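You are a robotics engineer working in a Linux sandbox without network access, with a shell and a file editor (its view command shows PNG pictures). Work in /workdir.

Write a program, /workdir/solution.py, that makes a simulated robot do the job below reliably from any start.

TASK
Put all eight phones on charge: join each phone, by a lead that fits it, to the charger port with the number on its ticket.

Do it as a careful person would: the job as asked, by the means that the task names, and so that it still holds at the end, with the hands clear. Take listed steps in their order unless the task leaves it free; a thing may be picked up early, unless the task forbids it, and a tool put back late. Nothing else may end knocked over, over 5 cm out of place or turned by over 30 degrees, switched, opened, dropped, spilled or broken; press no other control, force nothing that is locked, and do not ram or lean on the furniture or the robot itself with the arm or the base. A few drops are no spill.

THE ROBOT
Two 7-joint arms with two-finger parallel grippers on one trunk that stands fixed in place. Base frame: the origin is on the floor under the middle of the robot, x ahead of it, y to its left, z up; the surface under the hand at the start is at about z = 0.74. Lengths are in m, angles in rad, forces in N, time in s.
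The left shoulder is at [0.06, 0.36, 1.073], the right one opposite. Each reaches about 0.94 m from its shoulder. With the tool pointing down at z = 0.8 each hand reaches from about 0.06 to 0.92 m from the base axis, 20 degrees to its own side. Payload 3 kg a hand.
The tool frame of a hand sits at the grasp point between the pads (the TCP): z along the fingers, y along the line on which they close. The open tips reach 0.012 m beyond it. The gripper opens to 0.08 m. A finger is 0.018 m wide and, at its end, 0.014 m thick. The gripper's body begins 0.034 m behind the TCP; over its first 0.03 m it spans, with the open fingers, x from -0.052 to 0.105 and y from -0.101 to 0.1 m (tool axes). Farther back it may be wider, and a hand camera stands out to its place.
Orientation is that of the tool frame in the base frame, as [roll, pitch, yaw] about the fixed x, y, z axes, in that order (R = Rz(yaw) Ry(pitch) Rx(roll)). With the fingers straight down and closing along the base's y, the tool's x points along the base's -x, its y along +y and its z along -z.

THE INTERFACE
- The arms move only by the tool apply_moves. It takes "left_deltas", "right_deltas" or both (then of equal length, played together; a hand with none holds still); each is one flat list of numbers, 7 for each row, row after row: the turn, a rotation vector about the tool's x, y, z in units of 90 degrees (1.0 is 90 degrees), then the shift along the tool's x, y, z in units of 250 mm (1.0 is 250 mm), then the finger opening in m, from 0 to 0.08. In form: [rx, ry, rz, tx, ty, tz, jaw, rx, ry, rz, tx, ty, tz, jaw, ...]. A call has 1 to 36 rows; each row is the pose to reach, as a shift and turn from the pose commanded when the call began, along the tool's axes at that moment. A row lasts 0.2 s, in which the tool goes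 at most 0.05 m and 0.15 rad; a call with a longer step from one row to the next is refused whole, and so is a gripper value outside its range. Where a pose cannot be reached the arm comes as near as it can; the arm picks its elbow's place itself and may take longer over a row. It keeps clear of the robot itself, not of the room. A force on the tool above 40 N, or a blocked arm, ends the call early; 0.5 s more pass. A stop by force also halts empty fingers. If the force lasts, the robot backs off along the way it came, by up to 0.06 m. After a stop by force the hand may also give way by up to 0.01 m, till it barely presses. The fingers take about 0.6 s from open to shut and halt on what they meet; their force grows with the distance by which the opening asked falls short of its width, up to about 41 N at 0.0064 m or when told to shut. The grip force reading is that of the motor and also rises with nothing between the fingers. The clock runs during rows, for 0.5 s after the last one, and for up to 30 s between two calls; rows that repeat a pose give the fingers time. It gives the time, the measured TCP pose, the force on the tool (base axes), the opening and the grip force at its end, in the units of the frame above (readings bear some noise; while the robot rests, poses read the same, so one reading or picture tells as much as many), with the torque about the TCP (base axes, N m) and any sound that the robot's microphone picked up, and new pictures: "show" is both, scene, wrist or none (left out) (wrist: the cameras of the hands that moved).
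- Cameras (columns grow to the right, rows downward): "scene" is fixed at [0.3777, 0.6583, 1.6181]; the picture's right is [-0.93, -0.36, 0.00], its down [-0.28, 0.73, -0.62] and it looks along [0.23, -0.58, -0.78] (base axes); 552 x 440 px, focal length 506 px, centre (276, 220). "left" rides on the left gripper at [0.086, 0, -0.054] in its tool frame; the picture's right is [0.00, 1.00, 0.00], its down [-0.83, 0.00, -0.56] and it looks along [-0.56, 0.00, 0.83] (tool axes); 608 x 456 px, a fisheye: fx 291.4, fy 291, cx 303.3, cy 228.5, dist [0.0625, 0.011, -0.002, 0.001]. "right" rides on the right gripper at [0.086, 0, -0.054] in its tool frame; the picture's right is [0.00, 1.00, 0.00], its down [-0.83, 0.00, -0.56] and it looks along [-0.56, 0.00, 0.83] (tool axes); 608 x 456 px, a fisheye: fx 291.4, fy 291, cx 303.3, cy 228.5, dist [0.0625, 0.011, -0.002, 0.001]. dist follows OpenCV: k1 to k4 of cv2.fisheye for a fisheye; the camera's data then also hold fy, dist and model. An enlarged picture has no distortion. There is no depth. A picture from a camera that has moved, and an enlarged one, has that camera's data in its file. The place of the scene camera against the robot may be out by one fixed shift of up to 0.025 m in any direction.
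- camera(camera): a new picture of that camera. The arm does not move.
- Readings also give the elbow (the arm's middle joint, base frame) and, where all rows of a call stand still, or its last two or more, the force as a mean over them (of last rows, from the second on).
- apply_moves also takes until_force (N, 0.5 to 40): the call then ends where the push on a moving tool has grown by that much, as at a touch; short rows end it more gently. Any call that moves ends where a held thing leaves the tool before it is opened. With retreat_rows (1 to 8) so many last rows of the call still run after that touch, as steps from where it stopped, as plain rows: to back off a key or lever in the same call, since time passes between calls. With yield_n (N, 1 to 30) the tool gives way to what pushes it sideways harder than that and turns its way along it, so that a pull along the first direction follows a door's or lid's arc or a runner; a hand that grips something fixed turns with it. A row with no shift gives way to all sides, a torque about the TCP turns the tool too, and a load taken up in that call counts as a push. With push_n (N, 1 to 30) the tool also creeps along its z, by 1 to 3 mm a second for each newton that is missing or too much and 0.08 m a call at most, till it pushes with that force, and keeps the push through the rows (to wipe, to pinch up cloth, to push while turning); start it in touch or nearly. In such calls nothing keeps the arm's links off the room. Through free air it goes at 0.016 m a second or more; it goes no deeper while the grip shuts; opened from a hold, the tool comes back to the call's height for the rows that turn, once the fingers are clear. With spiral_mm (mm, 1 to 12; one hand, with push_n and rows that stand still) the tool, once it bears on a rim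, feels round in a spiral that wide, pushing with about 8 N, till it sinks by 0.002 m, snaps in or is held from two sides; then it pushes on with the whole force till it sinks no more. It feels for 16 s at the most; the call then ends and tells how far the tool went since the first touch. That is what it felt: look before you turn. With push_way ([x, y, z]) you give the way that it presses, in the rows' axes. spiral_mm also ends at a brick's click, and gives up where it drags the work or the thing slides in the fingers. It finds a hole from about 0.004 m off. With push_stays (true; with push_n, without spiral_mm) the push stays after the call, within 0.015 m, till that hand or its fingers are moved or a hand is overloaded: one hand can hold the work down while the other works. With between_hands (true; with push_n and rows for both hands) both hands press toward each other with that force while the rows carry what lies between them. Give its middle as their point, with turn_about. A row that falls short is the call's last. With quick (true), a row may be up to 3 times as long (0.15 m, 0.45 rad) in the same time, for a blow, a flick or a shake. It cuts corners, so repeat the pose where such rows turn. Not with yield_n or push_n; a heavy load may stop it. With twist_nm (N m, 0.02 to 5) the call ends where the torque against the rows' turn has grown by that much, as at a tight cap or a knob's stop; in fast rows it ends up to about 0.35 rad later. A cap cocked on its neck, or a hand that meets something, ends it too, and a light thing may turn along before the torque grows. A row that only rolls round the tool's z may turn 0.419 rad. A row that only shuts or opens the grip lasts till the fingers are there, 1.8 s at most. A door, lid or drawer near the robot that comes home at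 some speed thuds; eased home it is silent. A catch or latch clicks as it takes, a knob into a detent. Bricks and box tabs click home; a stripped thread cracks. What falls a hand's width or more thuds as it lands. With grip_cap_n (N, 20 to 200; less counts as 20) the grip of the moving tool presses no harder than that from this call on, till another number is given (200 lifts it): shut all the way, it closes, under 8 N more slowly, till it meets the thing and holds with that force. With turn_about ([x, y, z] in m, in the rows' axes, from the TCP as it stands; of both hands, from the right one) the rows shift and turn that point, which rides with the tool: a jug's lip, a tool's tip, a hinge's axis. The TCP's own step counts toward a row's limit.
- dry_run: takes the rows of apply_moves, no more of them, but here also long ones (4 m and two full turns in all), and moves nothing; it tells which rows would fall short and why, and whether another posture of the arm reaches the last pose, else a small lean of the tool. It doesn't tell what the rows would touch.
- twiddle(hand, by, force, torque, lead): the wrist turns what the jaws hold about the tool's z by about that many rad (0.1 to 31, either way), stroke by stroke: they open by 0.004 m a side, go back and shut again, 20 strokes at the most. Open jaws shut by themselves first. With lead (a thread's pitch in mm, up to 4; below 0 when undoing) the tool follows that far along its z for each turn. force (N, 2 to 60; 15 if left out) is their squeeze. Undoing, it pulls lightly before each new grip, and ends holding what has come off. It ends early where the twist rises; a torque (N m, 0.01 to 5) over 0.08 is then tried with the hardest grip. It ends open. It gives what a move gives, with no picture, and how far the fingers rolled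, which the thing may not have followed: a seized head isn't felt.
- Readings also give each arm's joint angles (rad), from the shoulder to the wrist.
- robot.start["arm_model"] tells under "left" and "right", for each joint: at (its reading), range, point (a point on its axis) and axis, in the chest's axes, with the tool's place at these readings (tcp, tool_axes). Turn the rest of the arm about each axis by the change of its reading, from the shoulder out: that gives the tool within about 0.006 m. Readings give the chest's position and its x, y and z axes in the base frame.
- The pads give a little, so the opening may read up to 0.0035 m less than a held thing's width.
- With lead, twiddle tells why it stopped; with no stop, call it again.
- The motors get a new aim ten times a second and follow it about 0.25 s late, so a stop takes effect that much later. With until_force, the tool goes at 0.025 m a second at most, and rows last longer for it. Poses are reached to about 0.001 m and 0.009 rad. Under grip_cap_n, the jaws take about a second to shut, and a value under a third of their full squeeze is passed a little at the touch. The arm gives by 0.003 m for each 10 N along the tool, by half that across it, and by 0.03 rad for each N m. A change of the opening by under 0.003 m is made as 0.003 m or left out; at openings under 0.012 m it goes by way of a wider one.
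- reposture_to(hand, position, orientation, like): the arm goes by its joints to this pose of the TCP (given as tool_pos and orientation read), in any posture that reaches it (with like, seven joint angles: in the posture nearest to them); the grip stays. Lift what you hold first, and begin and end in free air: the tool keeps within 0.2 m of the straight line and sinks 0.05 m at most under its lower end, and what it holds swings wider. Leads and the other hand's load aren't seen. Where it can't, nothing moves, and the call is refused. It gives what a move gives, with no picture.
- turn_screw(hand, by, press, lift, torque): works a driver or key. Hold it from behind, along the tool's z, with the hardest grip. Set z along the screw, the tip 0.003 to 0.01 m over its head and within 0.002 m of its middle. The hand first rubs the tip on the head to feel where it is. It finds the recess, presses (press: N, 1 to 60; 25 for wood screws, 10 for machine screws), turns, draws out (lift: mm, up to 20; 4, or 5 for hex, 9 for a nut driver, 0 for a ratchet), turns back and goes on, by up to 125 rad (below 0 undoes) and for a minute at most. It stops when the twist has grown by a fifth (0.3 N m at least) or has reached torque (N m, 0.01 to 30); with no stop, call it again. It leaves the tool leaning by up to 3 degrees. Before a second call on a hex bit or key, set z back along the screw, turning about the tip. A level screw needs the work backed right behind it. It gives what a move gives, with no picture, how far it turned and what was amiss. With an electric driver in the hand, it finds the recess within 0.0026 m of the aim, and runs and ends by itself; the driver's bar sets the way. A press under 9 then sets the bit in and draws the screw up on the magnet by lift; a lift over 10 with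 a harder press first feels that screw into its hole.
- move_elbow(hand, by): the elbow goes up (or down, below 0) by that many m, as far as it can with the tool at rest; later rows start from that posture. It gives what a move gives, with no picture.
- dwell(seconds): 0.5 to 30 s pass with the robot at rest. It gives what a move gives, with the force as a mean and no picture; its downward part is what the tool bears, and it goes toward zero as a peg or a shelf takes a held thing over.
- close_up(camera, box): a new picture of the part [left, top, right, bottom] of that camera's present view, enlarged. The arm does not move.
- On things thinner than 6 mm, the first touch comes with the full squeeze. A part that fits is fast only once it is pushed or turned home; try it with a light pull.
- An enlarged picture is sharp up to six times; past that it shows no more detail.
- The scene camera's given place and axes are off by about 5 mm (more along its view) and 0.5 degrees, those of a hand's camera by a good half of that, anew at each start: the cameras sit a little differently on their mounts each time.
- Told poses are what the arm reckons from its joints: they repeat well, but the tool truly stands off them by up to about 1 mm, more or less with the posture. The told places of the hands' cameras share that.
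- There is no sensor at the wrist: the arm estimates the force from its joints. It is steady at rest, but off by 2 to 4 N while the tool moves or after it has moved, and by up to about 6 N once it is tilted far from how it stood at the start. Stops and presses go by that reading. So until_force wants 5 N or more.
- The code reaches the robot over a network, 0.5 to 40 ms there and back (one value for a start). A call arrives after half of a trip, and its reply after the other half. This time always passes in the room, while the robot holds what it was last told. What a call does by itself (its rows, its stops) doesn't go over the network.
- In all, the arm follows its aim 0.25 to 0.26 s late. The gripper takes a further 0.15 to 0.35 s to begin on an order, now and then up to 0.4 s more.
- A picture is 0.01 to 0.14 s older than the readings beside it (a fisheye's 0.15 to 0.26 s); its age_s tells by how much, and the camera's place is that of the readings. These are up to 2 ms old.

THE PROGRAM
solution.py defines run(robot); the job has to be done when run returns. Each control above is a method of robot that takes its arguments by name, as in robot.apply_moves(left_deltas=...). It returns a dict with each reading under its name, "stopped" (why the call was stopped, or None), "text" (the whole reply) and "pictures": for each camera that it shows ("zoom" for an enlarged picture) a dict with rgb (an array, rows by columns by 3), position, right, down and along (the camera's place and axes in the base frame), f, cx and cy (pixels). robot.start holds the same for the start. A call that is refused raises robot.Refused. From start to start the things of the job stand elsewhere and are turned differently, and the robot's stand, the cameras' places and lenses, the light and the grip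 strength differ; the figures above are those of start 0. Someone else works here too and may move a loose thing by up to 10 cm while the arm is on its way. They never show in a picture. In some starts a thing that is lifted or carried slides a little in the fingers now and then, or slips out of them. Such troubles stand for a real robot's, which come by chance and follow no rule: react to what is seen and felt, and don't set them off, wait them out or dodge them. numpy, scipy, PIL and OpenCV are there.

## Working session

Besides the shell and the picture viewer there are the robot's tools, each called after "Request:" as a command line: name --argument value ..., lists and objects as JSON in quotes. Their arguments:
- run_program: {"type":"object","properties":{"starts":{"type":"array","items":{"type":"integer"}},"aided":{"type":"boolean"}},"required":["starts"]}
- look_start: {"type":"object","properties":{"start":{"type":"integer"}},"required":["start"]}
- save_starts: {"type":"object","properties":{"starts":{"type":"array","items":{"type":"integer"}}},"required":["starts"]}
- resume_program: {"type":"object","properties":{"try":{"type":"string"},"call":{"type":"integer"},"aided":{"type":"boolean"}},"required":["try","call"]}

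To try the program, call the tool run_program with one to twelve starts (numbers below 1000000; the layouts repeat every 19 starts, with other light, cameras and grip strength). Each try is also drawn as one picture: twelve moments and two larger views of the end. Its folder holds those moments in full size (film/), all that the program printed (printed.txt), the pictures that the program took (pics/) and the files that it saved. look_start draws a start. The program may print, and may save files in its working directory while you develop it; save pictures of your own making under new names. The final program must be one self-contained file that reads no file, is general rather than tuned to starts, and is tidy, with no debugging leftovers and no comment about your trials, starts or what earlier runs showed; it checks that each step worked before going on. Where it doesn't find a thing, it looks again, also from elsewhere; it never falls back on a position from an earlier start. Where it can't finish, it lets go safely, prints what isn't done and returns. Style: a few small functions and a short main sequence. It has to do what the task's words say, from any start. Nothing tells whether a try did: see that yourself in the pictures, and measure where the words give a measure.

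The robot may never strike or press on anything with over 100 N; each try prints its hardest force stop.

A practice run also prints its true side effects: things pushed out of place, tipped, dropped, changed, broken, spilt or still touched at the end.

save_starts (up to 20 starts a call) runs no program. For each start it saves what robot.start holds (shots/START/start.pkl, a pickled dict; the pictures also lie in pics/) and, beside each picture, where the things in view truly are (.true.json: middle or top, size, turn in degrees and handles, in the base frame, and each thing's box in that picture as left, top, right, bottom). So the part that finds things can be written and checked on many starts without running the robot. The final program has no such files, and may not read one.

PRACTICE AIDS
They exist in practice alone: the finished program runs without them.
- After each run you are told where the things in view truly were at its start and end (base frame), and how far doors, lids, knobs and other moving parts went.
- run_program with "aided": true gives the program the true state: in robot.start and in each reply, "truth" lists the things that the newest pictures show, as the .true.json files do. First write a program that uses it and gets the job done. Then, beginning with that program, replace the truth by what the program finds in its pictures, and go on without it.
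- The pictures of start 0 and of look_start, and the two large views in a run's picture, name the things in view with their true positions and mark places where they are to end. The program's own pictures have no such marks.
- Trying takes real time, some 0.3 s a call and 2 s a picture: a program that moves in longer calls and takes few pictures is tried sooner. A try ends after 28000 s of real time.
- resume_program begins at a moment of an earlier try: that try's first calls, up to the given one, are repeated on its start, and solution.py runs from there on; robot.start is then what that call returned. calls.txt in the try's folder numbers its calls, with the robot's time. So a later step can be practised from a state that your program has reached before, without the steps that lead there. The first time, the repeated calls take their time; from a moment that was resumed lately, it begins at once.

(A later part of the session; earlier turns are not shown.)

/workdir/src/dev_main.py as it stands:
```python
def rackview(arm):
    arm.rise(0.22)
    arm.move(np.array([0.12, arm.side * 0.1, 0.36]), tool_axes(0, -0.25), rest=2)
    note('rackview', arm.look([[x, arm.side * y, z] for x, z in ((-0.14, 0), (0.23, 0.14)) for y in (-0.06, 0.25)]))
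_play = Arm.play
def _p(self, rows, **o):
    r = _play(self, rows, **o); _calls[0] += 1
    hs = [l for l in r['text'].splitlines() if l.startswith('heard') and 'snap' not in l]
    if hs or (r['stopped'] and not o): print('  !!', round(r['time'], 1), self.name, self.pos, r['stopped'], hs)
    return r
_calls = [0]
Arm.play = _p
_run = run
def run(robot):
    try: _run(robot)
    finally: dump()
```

View /workdir/view/t.png

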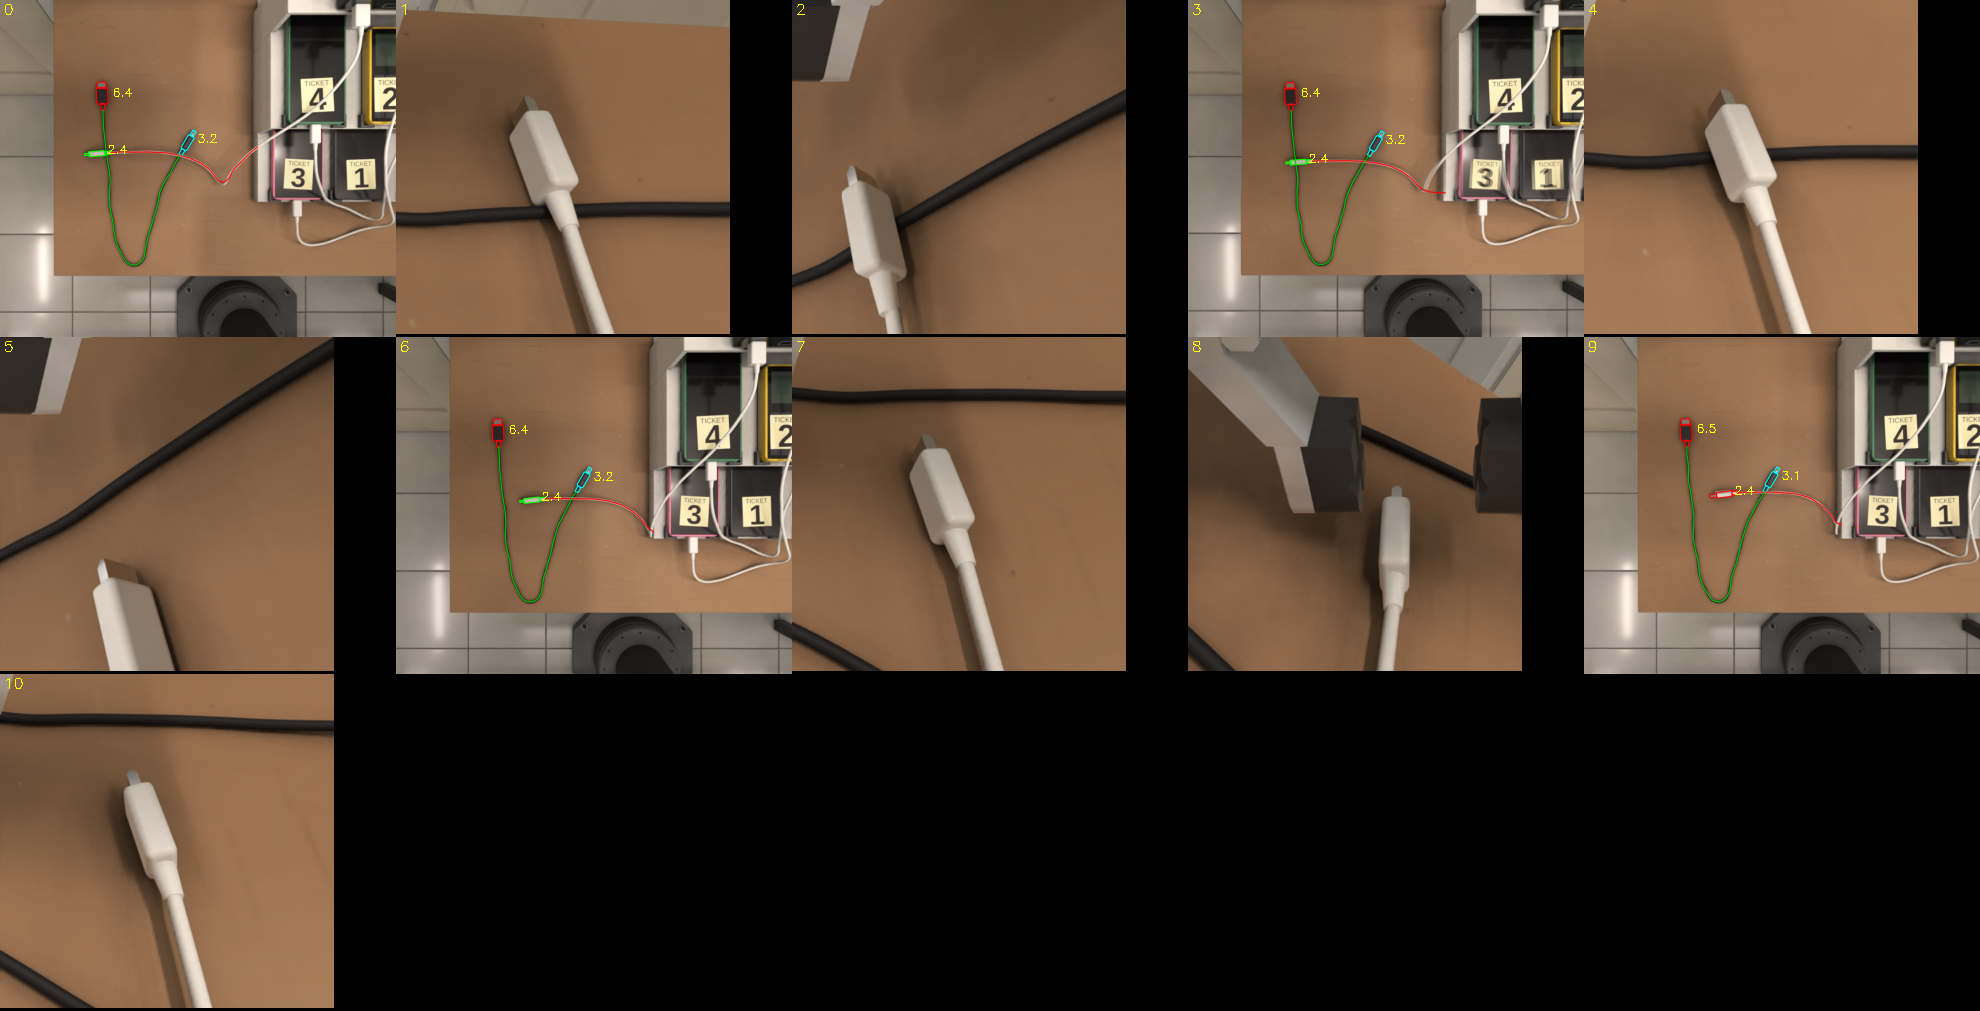

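```bash
cd /workdir; ls; ls src; wc -l src/*.py; cat mk.sh
```

```text
ba0.pkl
ba0.py
cal_all.pkl
cal_all.py
d17.py
dall.py
dclose.py
dedge.py
dev.py
dfit.py
dfit2.py
dhand.py
dleads.py
dover.py
dpair.py
dplugs.py
dtest.py
dv.py
ik.py
lg.py
load.py
mk.sh
ortho0.py
pano.py
pics
ports0.py
ports1.py
runs
shots
show.py
solution.py
src
src_v1
src_v2
start0
tile.py
view
a_core.py
b_rack.py
c_plugs.py
d_leads.py
dev_log.py
dev_main.py
e_plan.py
explore_base.py
f_hands.py
g_job.py
x_exp1.py
x_exp10.py
x_exp2.py
x_exp3.py
x_exp4.py
x_exp5.py
x_exp6.py
x_exp7.py
x_exp8.py
x_exp9.py
x_help.py
x_survey.py
  205 src/a_core.py
  182 src/b_rack.py
  166 src/c_plugs.py
  153 src/d_leads.py
   39 src/dev_log.py
   16 src/dev_main.py
  115 src/e_plan.py
   49 src/explore_base.py
  209 src/f_hands.py
  131 src/g_job.py
   69 src/x_exp1.py
   31 src/x_exp10.py
   16 src/x_exp2.py
   29 src/x_exp3.py
   14 src/x_exp4.py
   12 src/x_exp5.py
   12 src/x_exp6.py
   30 src/x_exp7.py
   18 src/x_exp8.py
   22 src/x_exp9.py
   55 src/x_help.py
   36 src/x_survey.py
 1609 total
cd /workdir; cat src/[a-h]_*.py src/dev_log.py src/dev_main.py $1 > solution.py; python -c "import solution"
```

```bash
cd /workdir; cat src/a_core.py src/b_rack.py
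```

```text
"""Put eight phones on charge: join each one to the charger port that its ticket names."""
from collections import namedtuple
from contextlib import suppress
from itertools import combinations, product

import numpy as np
import cv2
from scipy import ndimage
from scipy.optimize import least_squares, linear_sum_assignment, minimize
from scipy.spatial import cKDTree
from scipy.spatial.transform import Rotation

UP = np.array([0.0, 0.0, 1.0])
TABLE_Z = 0.74
FINGER_TIP = 0.012      # how far the fingers reach beyond the TCP
NEAR, FAR = 0.26, 0.79  # how near to and far from its shoulder an upright hand can work


class Failed(Exception):
    """A step did not work."""


# ---------------------------------------------------------------- geometry

def turn(yaw=0.0, pitch=0.0, roll=0.0):
    """Axes of a thing that heads along yaw, with its nose raised by pitch."""
    return Rotation.from_euler('xyz', [roll, -pitch, yaw]).as_matrix()


def tool_axes(yaw=0.0, pitch=0.0, roll=0.0):
    """Fingers down, camera looking along yaw; pitch leans the finger tips that way."""
    return turn(yaw, pitch, roll) @ np.diag([-1.0, 1.0, -1.0])


def wrap(angle):
    return (angle + np.pi) % (2 * np.pi) - np.pi


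def flat(points):
    """Places on the table as complex numbers."""
    return np.asarray(points)[..., :2] @ [1, 1j]


def spot(place, z=0.0):
    return np.stack([place.real, place.imag, z + 0 * place.real], axis=-1)


def ramp(value, low, high):
    return np.clip((value - low) / (high - low), 0, 1)


def plane(origin, down, across, rows, cols):
    """A grid of points in space: origin + rows * down + cols * across."""
    return (np.asarray(origin) + np.multiply.outer(rows, down)[:, None]
            + np.multiply.outer(cols, across)[None])


def span(half, step):
    n = round(half / step)
    return np.arange(-n, n + 1) * step


def peak(score):
    """Row and column of the highest score, to a fraction of a cell."""
    index = np.unravel_index(np.argmax(score), score.shape)
    place = np.array(index, float)
    for axis, i in enumerate(index):
        if 0 < i < score.shape[axis] - 1:
            a, b, c = np.moveaxis(score, axis, -1)[index[:axis] + index[axis + 1:]][i - 1:i + 2]
            place[axis] += 0.5 * (a - c) / min(a - 2 * b + c, -1e-9)
    return place


# ---------------------------------------------------------------- cameras and arms

class View:
    """An enlarged (pinhole) picture of a hand's camera, with the mount's error taken out."""

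    def __init__(self, picture, arm):
        self.rgb = np.ascontiguousarray(picture['rgb'])
        self.f = float(picture['f'])
        self.centre = np.array([picture['cx'], picture['cy']]) - 0.5
        self.told_pos, self.told_axes = arm.camera_pose(picture)
        self.correct(arm.mount_error)

    def correct(self, mount_error):
        self.pos = self.told_pos + self.told_axes @ mount_error[:3]
        self.axes = self.told_axes @ Rotation.from_rotvec(mount_error[3:]).as_matrix()

    def project(self, points):
        local = (points - self.pos) @ self.axes
        return local[..., :2] / np.maximum(local[..., 2:], 1e-6) * self.f + self.centre

    def inset(self, points):
        """How many pixels inside the picture's border points show."""
        pixels = self.project(points)
        return np.minimum(pixels, np.array(self.rgb.shape[1::-1]) - 1 - pixels).min(axis=-1)

    def sees(self, points, margin=0):
        return self.inset(points) >= margin

    def sample(self, grid):
        """The colours seen at a grid of points in space."""
        pixels = self.project(grid).astype(np.float32)
        return cv2.remap(self.rgb, pixels[..., 0], pixels[..., 1], cv2.INTER_LINEAR,
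                         borderMode=cv2.BORDER_REPLICATE).astype(np.float32)


class Arm:
    """One arm with its gripper and camera. Poses are in the frame set by use_frame, at first the base frame."""

    def __init__(self, robot, name):
        self.robot, self.name, self.side = robot, name, 1 if name == 'left' else -1
        self.reply, self.lens = robot.start, robot.start['pictures'][name]
        self.jaw, self.sounds, self.posture = 0.08, [], list(robot.start[name + '_joint angles'])
        self.use_frame(np.zeros(3), np.eye(3))
        pos, axes = self.camera_pose(self.lens)
        self.mount_pos, self.mount_axes = self.axes.T @ (pos - self.pos), self.axes.T @ axes
        self.mount_error = np.zeros(6)

    def use_frame(self, origin, axes):
        self.origin, self.frame = origin, axes
        self.shoulder = flat(([0.06, self.side * 0.36, 0] - origin) @ axes)
        self.read(self.reply)

    def camera_pose(self, picture):
        axes = Rotation.from_matrix(np.array([picture['right'], picture['down'], picture['along']], float).T)
        return (picture['position'] - self.origin) @ self.frame, self.frame.T @ axes.as_matrix()

    def read(self, reply):
        self.reply = reply
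        self.pos = (reply[self.name + '_tool_pos'] - self.origin) @ self.frame
        self.axes = self.frame.T @ Rotation.from_euler('xyz', reply[self.name + '_orientation']).as_matrix()
        self.force = reply[self.name + '_force'] @ self.frame  # dev
        self.width = reply[self.name + '_width']
        return reply

    def reachable(self, pos):
        """The nearest place to pos that is not too close to the shoulder."""
        out, least = flat(pos) - self.shoulder, NEAR + 0.03 * ramp(pos[2] + self.origin[2] - TABLE_Z, 0.06, 0.16)
        return spot(self.shoulder + out * max(least / abs(out), 1), pos[2])

    def play(self, rows, **options):
        """Run rows of (turn, shift), given in the frame's axes from the present pose."""
        deltas = [[*(spin @ self.axes / (np.pi / 2)), *(shift @ self.axes / 0.25), self.jaw] for spin, shift in rows]
        reply = self.robot.apply_moves(**{self.name + '_deltas': np.ravel(deltas).tolist()}, **options)
        self.sounds += [line for line in reply['text'].splitlines() if line.startswith('heard')]
        return self.read(reply)

    def move(self, pos, axes=None, step=0.035, rest=0, **options):
        """Go straight to a pose, at most step m a row, then stand still for rest rows; gives whether nothing stopped it."""
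        spin = np.zeros(3) if axes is None else Rotation.from_matrix(axes @ self.axes.T).as_rotvec()
        if abs(np.angle(flat(-self.axes[:, 0])) + spin[2]) > np.pi:     # the short way round would overturn the wrist
            return self.move((self.pos + pos) / 2, tool_axes(), step) and self.move(pos, axes, step, rest, **options)
        count = int(max(np.linalg.norm(pos - self.pos) / step, np.linalg.norm(spin) / 0.13)) + 1
        shares = (np.minimum(np.arange(1, count + rest + 1), count) / count)[:36]
        rows = [(spin * s, self.reachable(self.pos + s * (pos - self.pos)) - self.pos) for s in shares]
        return not self.play(rows, **options)['stopped'] and (shares[-1] == 1 or self.move(pos, axes, step, rest, **options))

    def go(self, pos, axes=None, **options):
        """Move through free air, and fail unless the hand gets there."""
        pos = self.reachable(pos)
        arrived = self.move(pos, axes, **options) and np.linalg.norm(self.pos - pos) < 0.01
        if not arrived or (axes is not None and Rotation.from_matrix(axes @ self.axes.T).magnitude() > 0.1):
            raise Failed(f'the {self.name} hand did not get to {np.round(pos, 3)}: {self.reply["stopped"] or "out of reach"}')

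    def rise(self, height):
        if self.pos[2] < height - 0.005:
            self.move(spot(flat(self.pos), height))

    def unwind(self):
        """Bring the elbow back upright, where it has swung aside."""
        joints = self.name + '_joint angles'
        if abs(self.reply[joints][2]) > 0.7:
            with suppress(self.robot.Refused):
                self.read(self.robot.reposture_to(hand=self.name, position=list(self.reply[self.name + '_tool_pos']),
                                                  orientation=list(self.reply[self.name + '_orientation']), like=self.posture))

    def heard(self, sound):
        """Whether this sound has come since it was last asked for."""
        count, self.sounds = len(self.sounds), [line for line in self.sounds if sound not in line]
        return len(self.sounds) < count

    def grip(self, opening):
        self.jaw = float(opening)
        self.move(self.pos, rest=3)

    def pixels(self, points):
        """Where points lie in the hand camera's present fisheye view."""
        local = (points - self.pos - self.axes @ self.mount_pos) @ (self.axes @ self.mount_axes)
        radius = np.maximum(np.hypot(local[:, 0], local[:, 1]), 1e-9)
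        angle = np.arctan2(radius, local[:, 2])
        bent = angle * np.polyval([*self.lens['dist'][::-1], 1.0], angle ** 2)
        return local[:, :2] * (bent / radius)[:, None] * self.lens['f'] + [self.lens['cx'], self.lens['cy']]

    def look(self, points, margin=0.0):
        """An enlarged picture that takes in these points, with a margin in m round them."""
        corners = margin * np.vstack([np.eye(3), -np.eye(3)])
        pixels = self.pixels((np.reshape(points, (-1, 1, 3)) + corners).reshape(-1, 3))
        size = np.array(self.lens['rgb'].shape[1::-1])
        low = np.clip(pixels.min(0), 0, size - 40)
        high = np.clip(pixels.max(0), low + 40, size)
        reply = self.robot.close_up(camera=self.name, box=[*low.tolist(), *high.tolist()])
        return View(reply['pictures']['zoom'], self)


# ---------------------------------------------------------------- the rack

# Rack frame: origin on the table under the middle of the lower row of phone ports, x into the ports.
SLOTS = np.array([[x, y, z] for x, z in ((0.0, 0.024), (0.1, 0.074)) for y in (0.132, 0.044, -0.044, -0.132)])
TICKET_AT = np.array([0.0365, 0.0, 0.0115])     # from a slot's floor under the port
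PORT_HEIGHTS = {'C': 0.0053, 'round': 0.0077}   # over a slot's floor
PORT_SIZES = {'C': (0.0099, 0.0037), 'round': (0.0069, 0.0069), 'A': (0.0127, 0.0052)}
CHARGER_PORTS = np.array([[0.222, 0.112 - 0.032 * i, 0.136] for i in range(8)])
DIGITS = """
..###..  .#####.  .#####.  ...###.  .#####.  ..####.  #######  .#####.
#####..  ###.###  ###.###  ...###.  ###....  .##.###  ....###  ###.###
#..##..  ##...##  .#...##  ..####.  ##.....  ##.....  ....##.  ##...##
...##..  ....###  ....##.  .##.##.  ######.  ##.##..  ....##.  .##.##.
...##..  ...###.  ..####.  .#..##.  ###.###  #######  ...##..  .#####.
...##..  ..###..  .....##  ##..##.  .....##  ##...##  ..##...  ##...##
...##..  .##....  ##...##  #######  .....##  ##...##  ..##...  ##...##
..###..  #######  ###.###  ....##.  ###.###  .##.###  ..##...  ###.###
#######  #######  .#####.  ....##.  .#####.  ..####.  .###...  .#####.
"""


def ticket_colour(rgb):
    """High on the pale yellow of a ticket."""
    pale = np.minimum(rgb[..., 0], rgb[..., 1])
    return pale * np.clip((pale - rgb[..., 2]) / (0.12 * pale + 1) + 0.3, 0.2, 1) * np.clip(rgb[..., 2] / (0.5 * pale + 1), 0, 1)


def find_rack(view):
    """The rack's origin and yaw, roughly, from the two rows of tickets; None if they don't show."""
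    step = 0.003
    xs, ys = np.arange(0.2, 0.95, step), np.arange(-0.55, 0.55, step)
    tickets = SLOTS + TICKET_AT
    maps = {}
    for z in set(tickets[:, 2]):
        grid = plane([0, 0, TABLE_Z + z], [1, 0, 0], [0, 1, 0], xs, ys)
        colour = ticket_colour(view.sample(grid)) * view.sees(grid)
        maps[z] = np.sqrt(np.maximum(cv2.blur(colour, (13, 13)) - cv2.blur(colour, (21, 21)), 0))
    best = (0, None, None)
    for yaw in span(0.3, 0.03):
        total = sum(ndimage.shift(maps[z], -(turn(yaw) @ [x, y, 0])[:2] / step, order=0) for x, y, z in tickets)
        if total.max() > best[0]:
            row, col = peak(total)
            best = (total.max(), np.array([xs[0] + row * step, ys[0] + col * step, TABLE_Z]), yaw)
    return best


def ticket_corners(view, middle):
    """The corners of the ticket near middle, on the level of middle; None if it isn't plainly seen."""
    step = 0.0005
    grid = plane(middle, [1, 0, 0], [0, 1, 0], span(0.04, step), span(0.04, step))
    colour = ticket_colour(view.sample(grid))
    paper = colour > 0.6 * np.percentile(colour[50:110, 50:110], 80)
    labels, _ = ndimage.label(ndimage.binary_opening(ndimage.binary_fill_holes(paper), iterations=5))
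    if not labels[80, 80]:
        return None
    box = cv2.boxPoints(cv2.minAreaRect(np.argwhere(labels == labels[80, 80]).astype(np.float32)))
    lines, offsets = [], span(4, 0.25)
    for a, b in zip(box, np.roll(box, -1, 0)):
        out = np.array([b[1] - a[1], a[0] - b[0]]) / np.linalg.norm(b - a)
        out *= np.sign(out @ (a - box.mean(0)))
        strip = plane(a, b - a, out, np.linspace(0.1, 0.9, 30), offsets)
        drop = -np.gradient(ndimage.map_coordinates(colour, strip.transpose(2, 0, 1), order=1), axis=1)
        drop = np.maximum(drop - 0.4 * drop.max(1, keepdims=True), 0) + 1e-9
        edge = strip[:, len(offsets) // 2] + np.outer(drop @ offsets / drop.sum(1), out)
        dx, dy, x, y = cv2.fitLine(edge.astype(np.float32), cv2.DIST_HUBER, 0.3, 0.01, 0.01).ravel()
        lines.append([-dy, dx, dy * x - dx * y])
    crossings = np.cross(lines, np.roll(lines, -1, 0))
    local = (crossings[:, :2] / crossings[:, 2:] - 80) * step
    local = local[np.argsort(np.arctan2(*(local - local.mean(0)).T[::-1]))]
    corners = middle + np.c_[local, np.zeros(4)]
    sides = np.linalg.norm(local - np.roll(local, 1, 0), axis=1)
    return corners if np.all(abs(sides - 0.0415) < 0.004) and view.sees(corners, 3).all() else None


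def fit_mounts(sightings):
    """Both cameras' mount errors and the tickets' corners, from (hand, view, ticket, corners) sightings."""
    hand, ticket = (np.array([s[i] for s in sightings]) for i in (0, 2))
    pos, axes = np.array([s[1].told_pos for s in sightings]), np.array([s[1].told_axes for s in sightings])
    rays = np.array([(s[3] - s[1].pos) @ s[1].axes for s in sightings])
    rays /= np.linalg.norm(rays, axis=2, keepdims=True)

    def misses(x):
        errors, corners = x[:12].reshape(2, 6), x[12:].reshape(8, 4, 3)
        local = (corners[ticket] - pos[:, None]) @ axes - errors[hand, None, :3]
        local = local @ Rotation.from_rotvec(errors[:, 3:]).as_matrix()[hand]
        return np.r_[np.cross(rays, local).ravel(), 0.03 * x[:12]]

    guess = [np.median([s[3] for s in sightings if s[2] == i], axis=0) for i in range(8)]
    fit = least_squares(misses, np.r_[np.zeros(12), np.ravel(guess)], loss='soft_l1', f_scale=0.0002, x_scale=0.001)
    return fit.x[:12].reshape(2, 6), fit.x[12:].reshape(8, 4, 3)


def glyph(ink):
    """The largest mark in a picture, cut out and scaled for comparing."""
    labels, _ = ndimage.label(ink)
    rows, cols = np.nonzero(labels == np.argmax(np.bincount(labels[labels > 0])))
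    mark = np.float32(ink[rows.min():rows.max() + 1, cols.min():cols.max() + 1])
    mark = cv2.GaussianBlur(cv2.resize(mark, (16, 24), interpolation=cv2.INTER_AREA), (0, 0), 1.0)
    return ((mark - mark.mean()) / np.linalg.norm(mark - mark.mean())).ravel()


def ticket_glyph(view, corners):
    up, left = (corners[1] + corners[2]) / 2 - corners.mean(0), (corners[2] + corners[3]) / 2 - corners.mean(0)
    grey = view.sample(plane(corners.mean(0), -up, -left, np.linspace(-0.55, 0.92, 74), span(0.7, 0.02))).mean(-1)
    return glyph(grey < np.mean(np.percentile(grey, [5, 90])))


def read_tickets(glyphs):
    """The numbers 1 to 8, shared out among the tickets' glyphs by their likeness."""
    drawn = np.array([[c == '#' for c in row] for row in DIGITS.split()]).reshape(9, 8, 7)
    digits = [glyph(np.kron(drawn[:, n], np.ones((4, 4))) > 0) for n in range(8)]
    return linear_sum_assignment(np.array(glyphs) @ np.array(digits).T, maximize=True)[1] + 1


def find_port(view, guess, name):
    """The middle of a port of this kind on the upright face through guess, and how plainly it shows."""
    step, (width, height) = 0.0001, PORT_SIZES[name]
    face = np.log(view.sample(plane(guess, UP, [0, 1, 0], span(0.014, step), span(0.014, step))).min(-1) + 15)
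    y, z = np.meshgrid(span(0.009, step), span(0.009, step))
    beside, above = abs(y) - width / 2, abs(z) - height / 2
    outside = np.hypot(y, z) - width / 2 if name == 'round' else np.maximum(beside, above)
    edge = outside * np.exp(-0.5 * (outside / 0.0003) ** 2)
    score = 1
    for side in ((beside > above) & (y > 0), (beside > above) & (y < 0), (beside <= above) & (z > 0), (beside <= above) & (z < 0)):
        bright, dark = np.maximum(edge * side, 0), np.maximum(-edge * side, 0)
        kernel = np.float32(bright / bright.sum() - dark / dark.sum())
        score = score * np.maximum(cv2.matchTemplate(face, kernel, cv2.TM_CCORR), 0) ** 0.25
    row, col = (peak(score) - 50) * step
    return guess + [0, col, row], score.max()


def park(arm):
    """Take the hand up and out to its own side."""
    place = ([0.42, arm.side * 0.45, 1.1] - arm.origin) @ arm.frame
    arm.rise(place[2] - 0.1)
    arm.move(place, arm.frame.T @ tool_axes())


def locate_rack(arms):
    """Find the rack from above and make it the arms' frame."""
    left, right = arms
    park(right)
    for x, y, z in ((0.48, 0.0, 1.12), (0.42, 0.08, 1.2), (0.54, -0.05, 1.2)):
        left.move(np.array([x, y, z]), tool_axes(0, -0.15), rest=1)
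        score, origin, yaw = find_rack(left.look([[0.33, 0.32, 0.78], [0.33, -0.38, 0.78], [0.8, 0.32, 0.8], [0.8, -0.38, 0.8]]))
        if score > 30:
            for arm in arms:
                arm.use_frame(origin, turn(yaw))
            return
    raise Failed('the rack of phones was not found')


def sight_tickets(arm):
    """Look at the tickets from several sides; gives (hand, view, ticket, corners) for each one plainly seen."""
    sightings = []
    for x, y, z, yaw, pitch, roll in ((0.08, 0.04, 0.24, 0, 0, 0), (0.06, 0.04, 0.22, -1.1, 0, 0), (0.06, 0.04, 0.22, 0, 0, 0.35),
                                      (0.06, 0, 0.22, 1, 0, 0), (0.03, 0.1, 0.17, 0, 0.2, 0), (0.06, 0.1, 0.2, 0, -0.25, -0.3)):
        arm.move(np.array([x, arm.side * y, z]), tool_axes(arm.side * yaw, pitch, arm.side * roll), rest=2)
        view = arm.look(SLOTS + TICKET_AT, 0.03)
        for ticket, middle in enumerate(SLOTS + TICKET_AT):
            corners = ticket_corners(view, middle)
            if corners is not None:
                sightings.append((int(arm.side < 0), view, ticket, corners))
    park(arm)
    return sightings


def calibrate(arms):
    """Set both cameras and the rack's frame right by the tickets, and read the tickets' numbers."""
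    sightings = sight_tickets(arms[0]) + sight_tickets(arms[1])
    if len({ticket for _, _, ticket, _ in sightings}) < 8:
        raise Failed('not all eight tickets were seen')
    errors, corners = fit_mounts(sightings)
    middles = corners.mean(1)
    skew = np.polyfit(middles[:, 1], (middles - SLOTS)[:, 0], 1)[0]
    offset = (middles - (SLOTS + TICKET_AT) @ turn(-skew).T).mean(0) * [1, 1, 0]
    for arm, error in zip(arms, errors):
        arm.mount_error = error
        arm.use_frame(arm.origin + arm.frame @ offset, arm.frame @ turn(-skew))
    return read_tickets([np.mean([ticket_glyph(view, seen) for _, view, i, seen in sightings if i == ticket], axis=0)
                         for ticket in range(8)])
```

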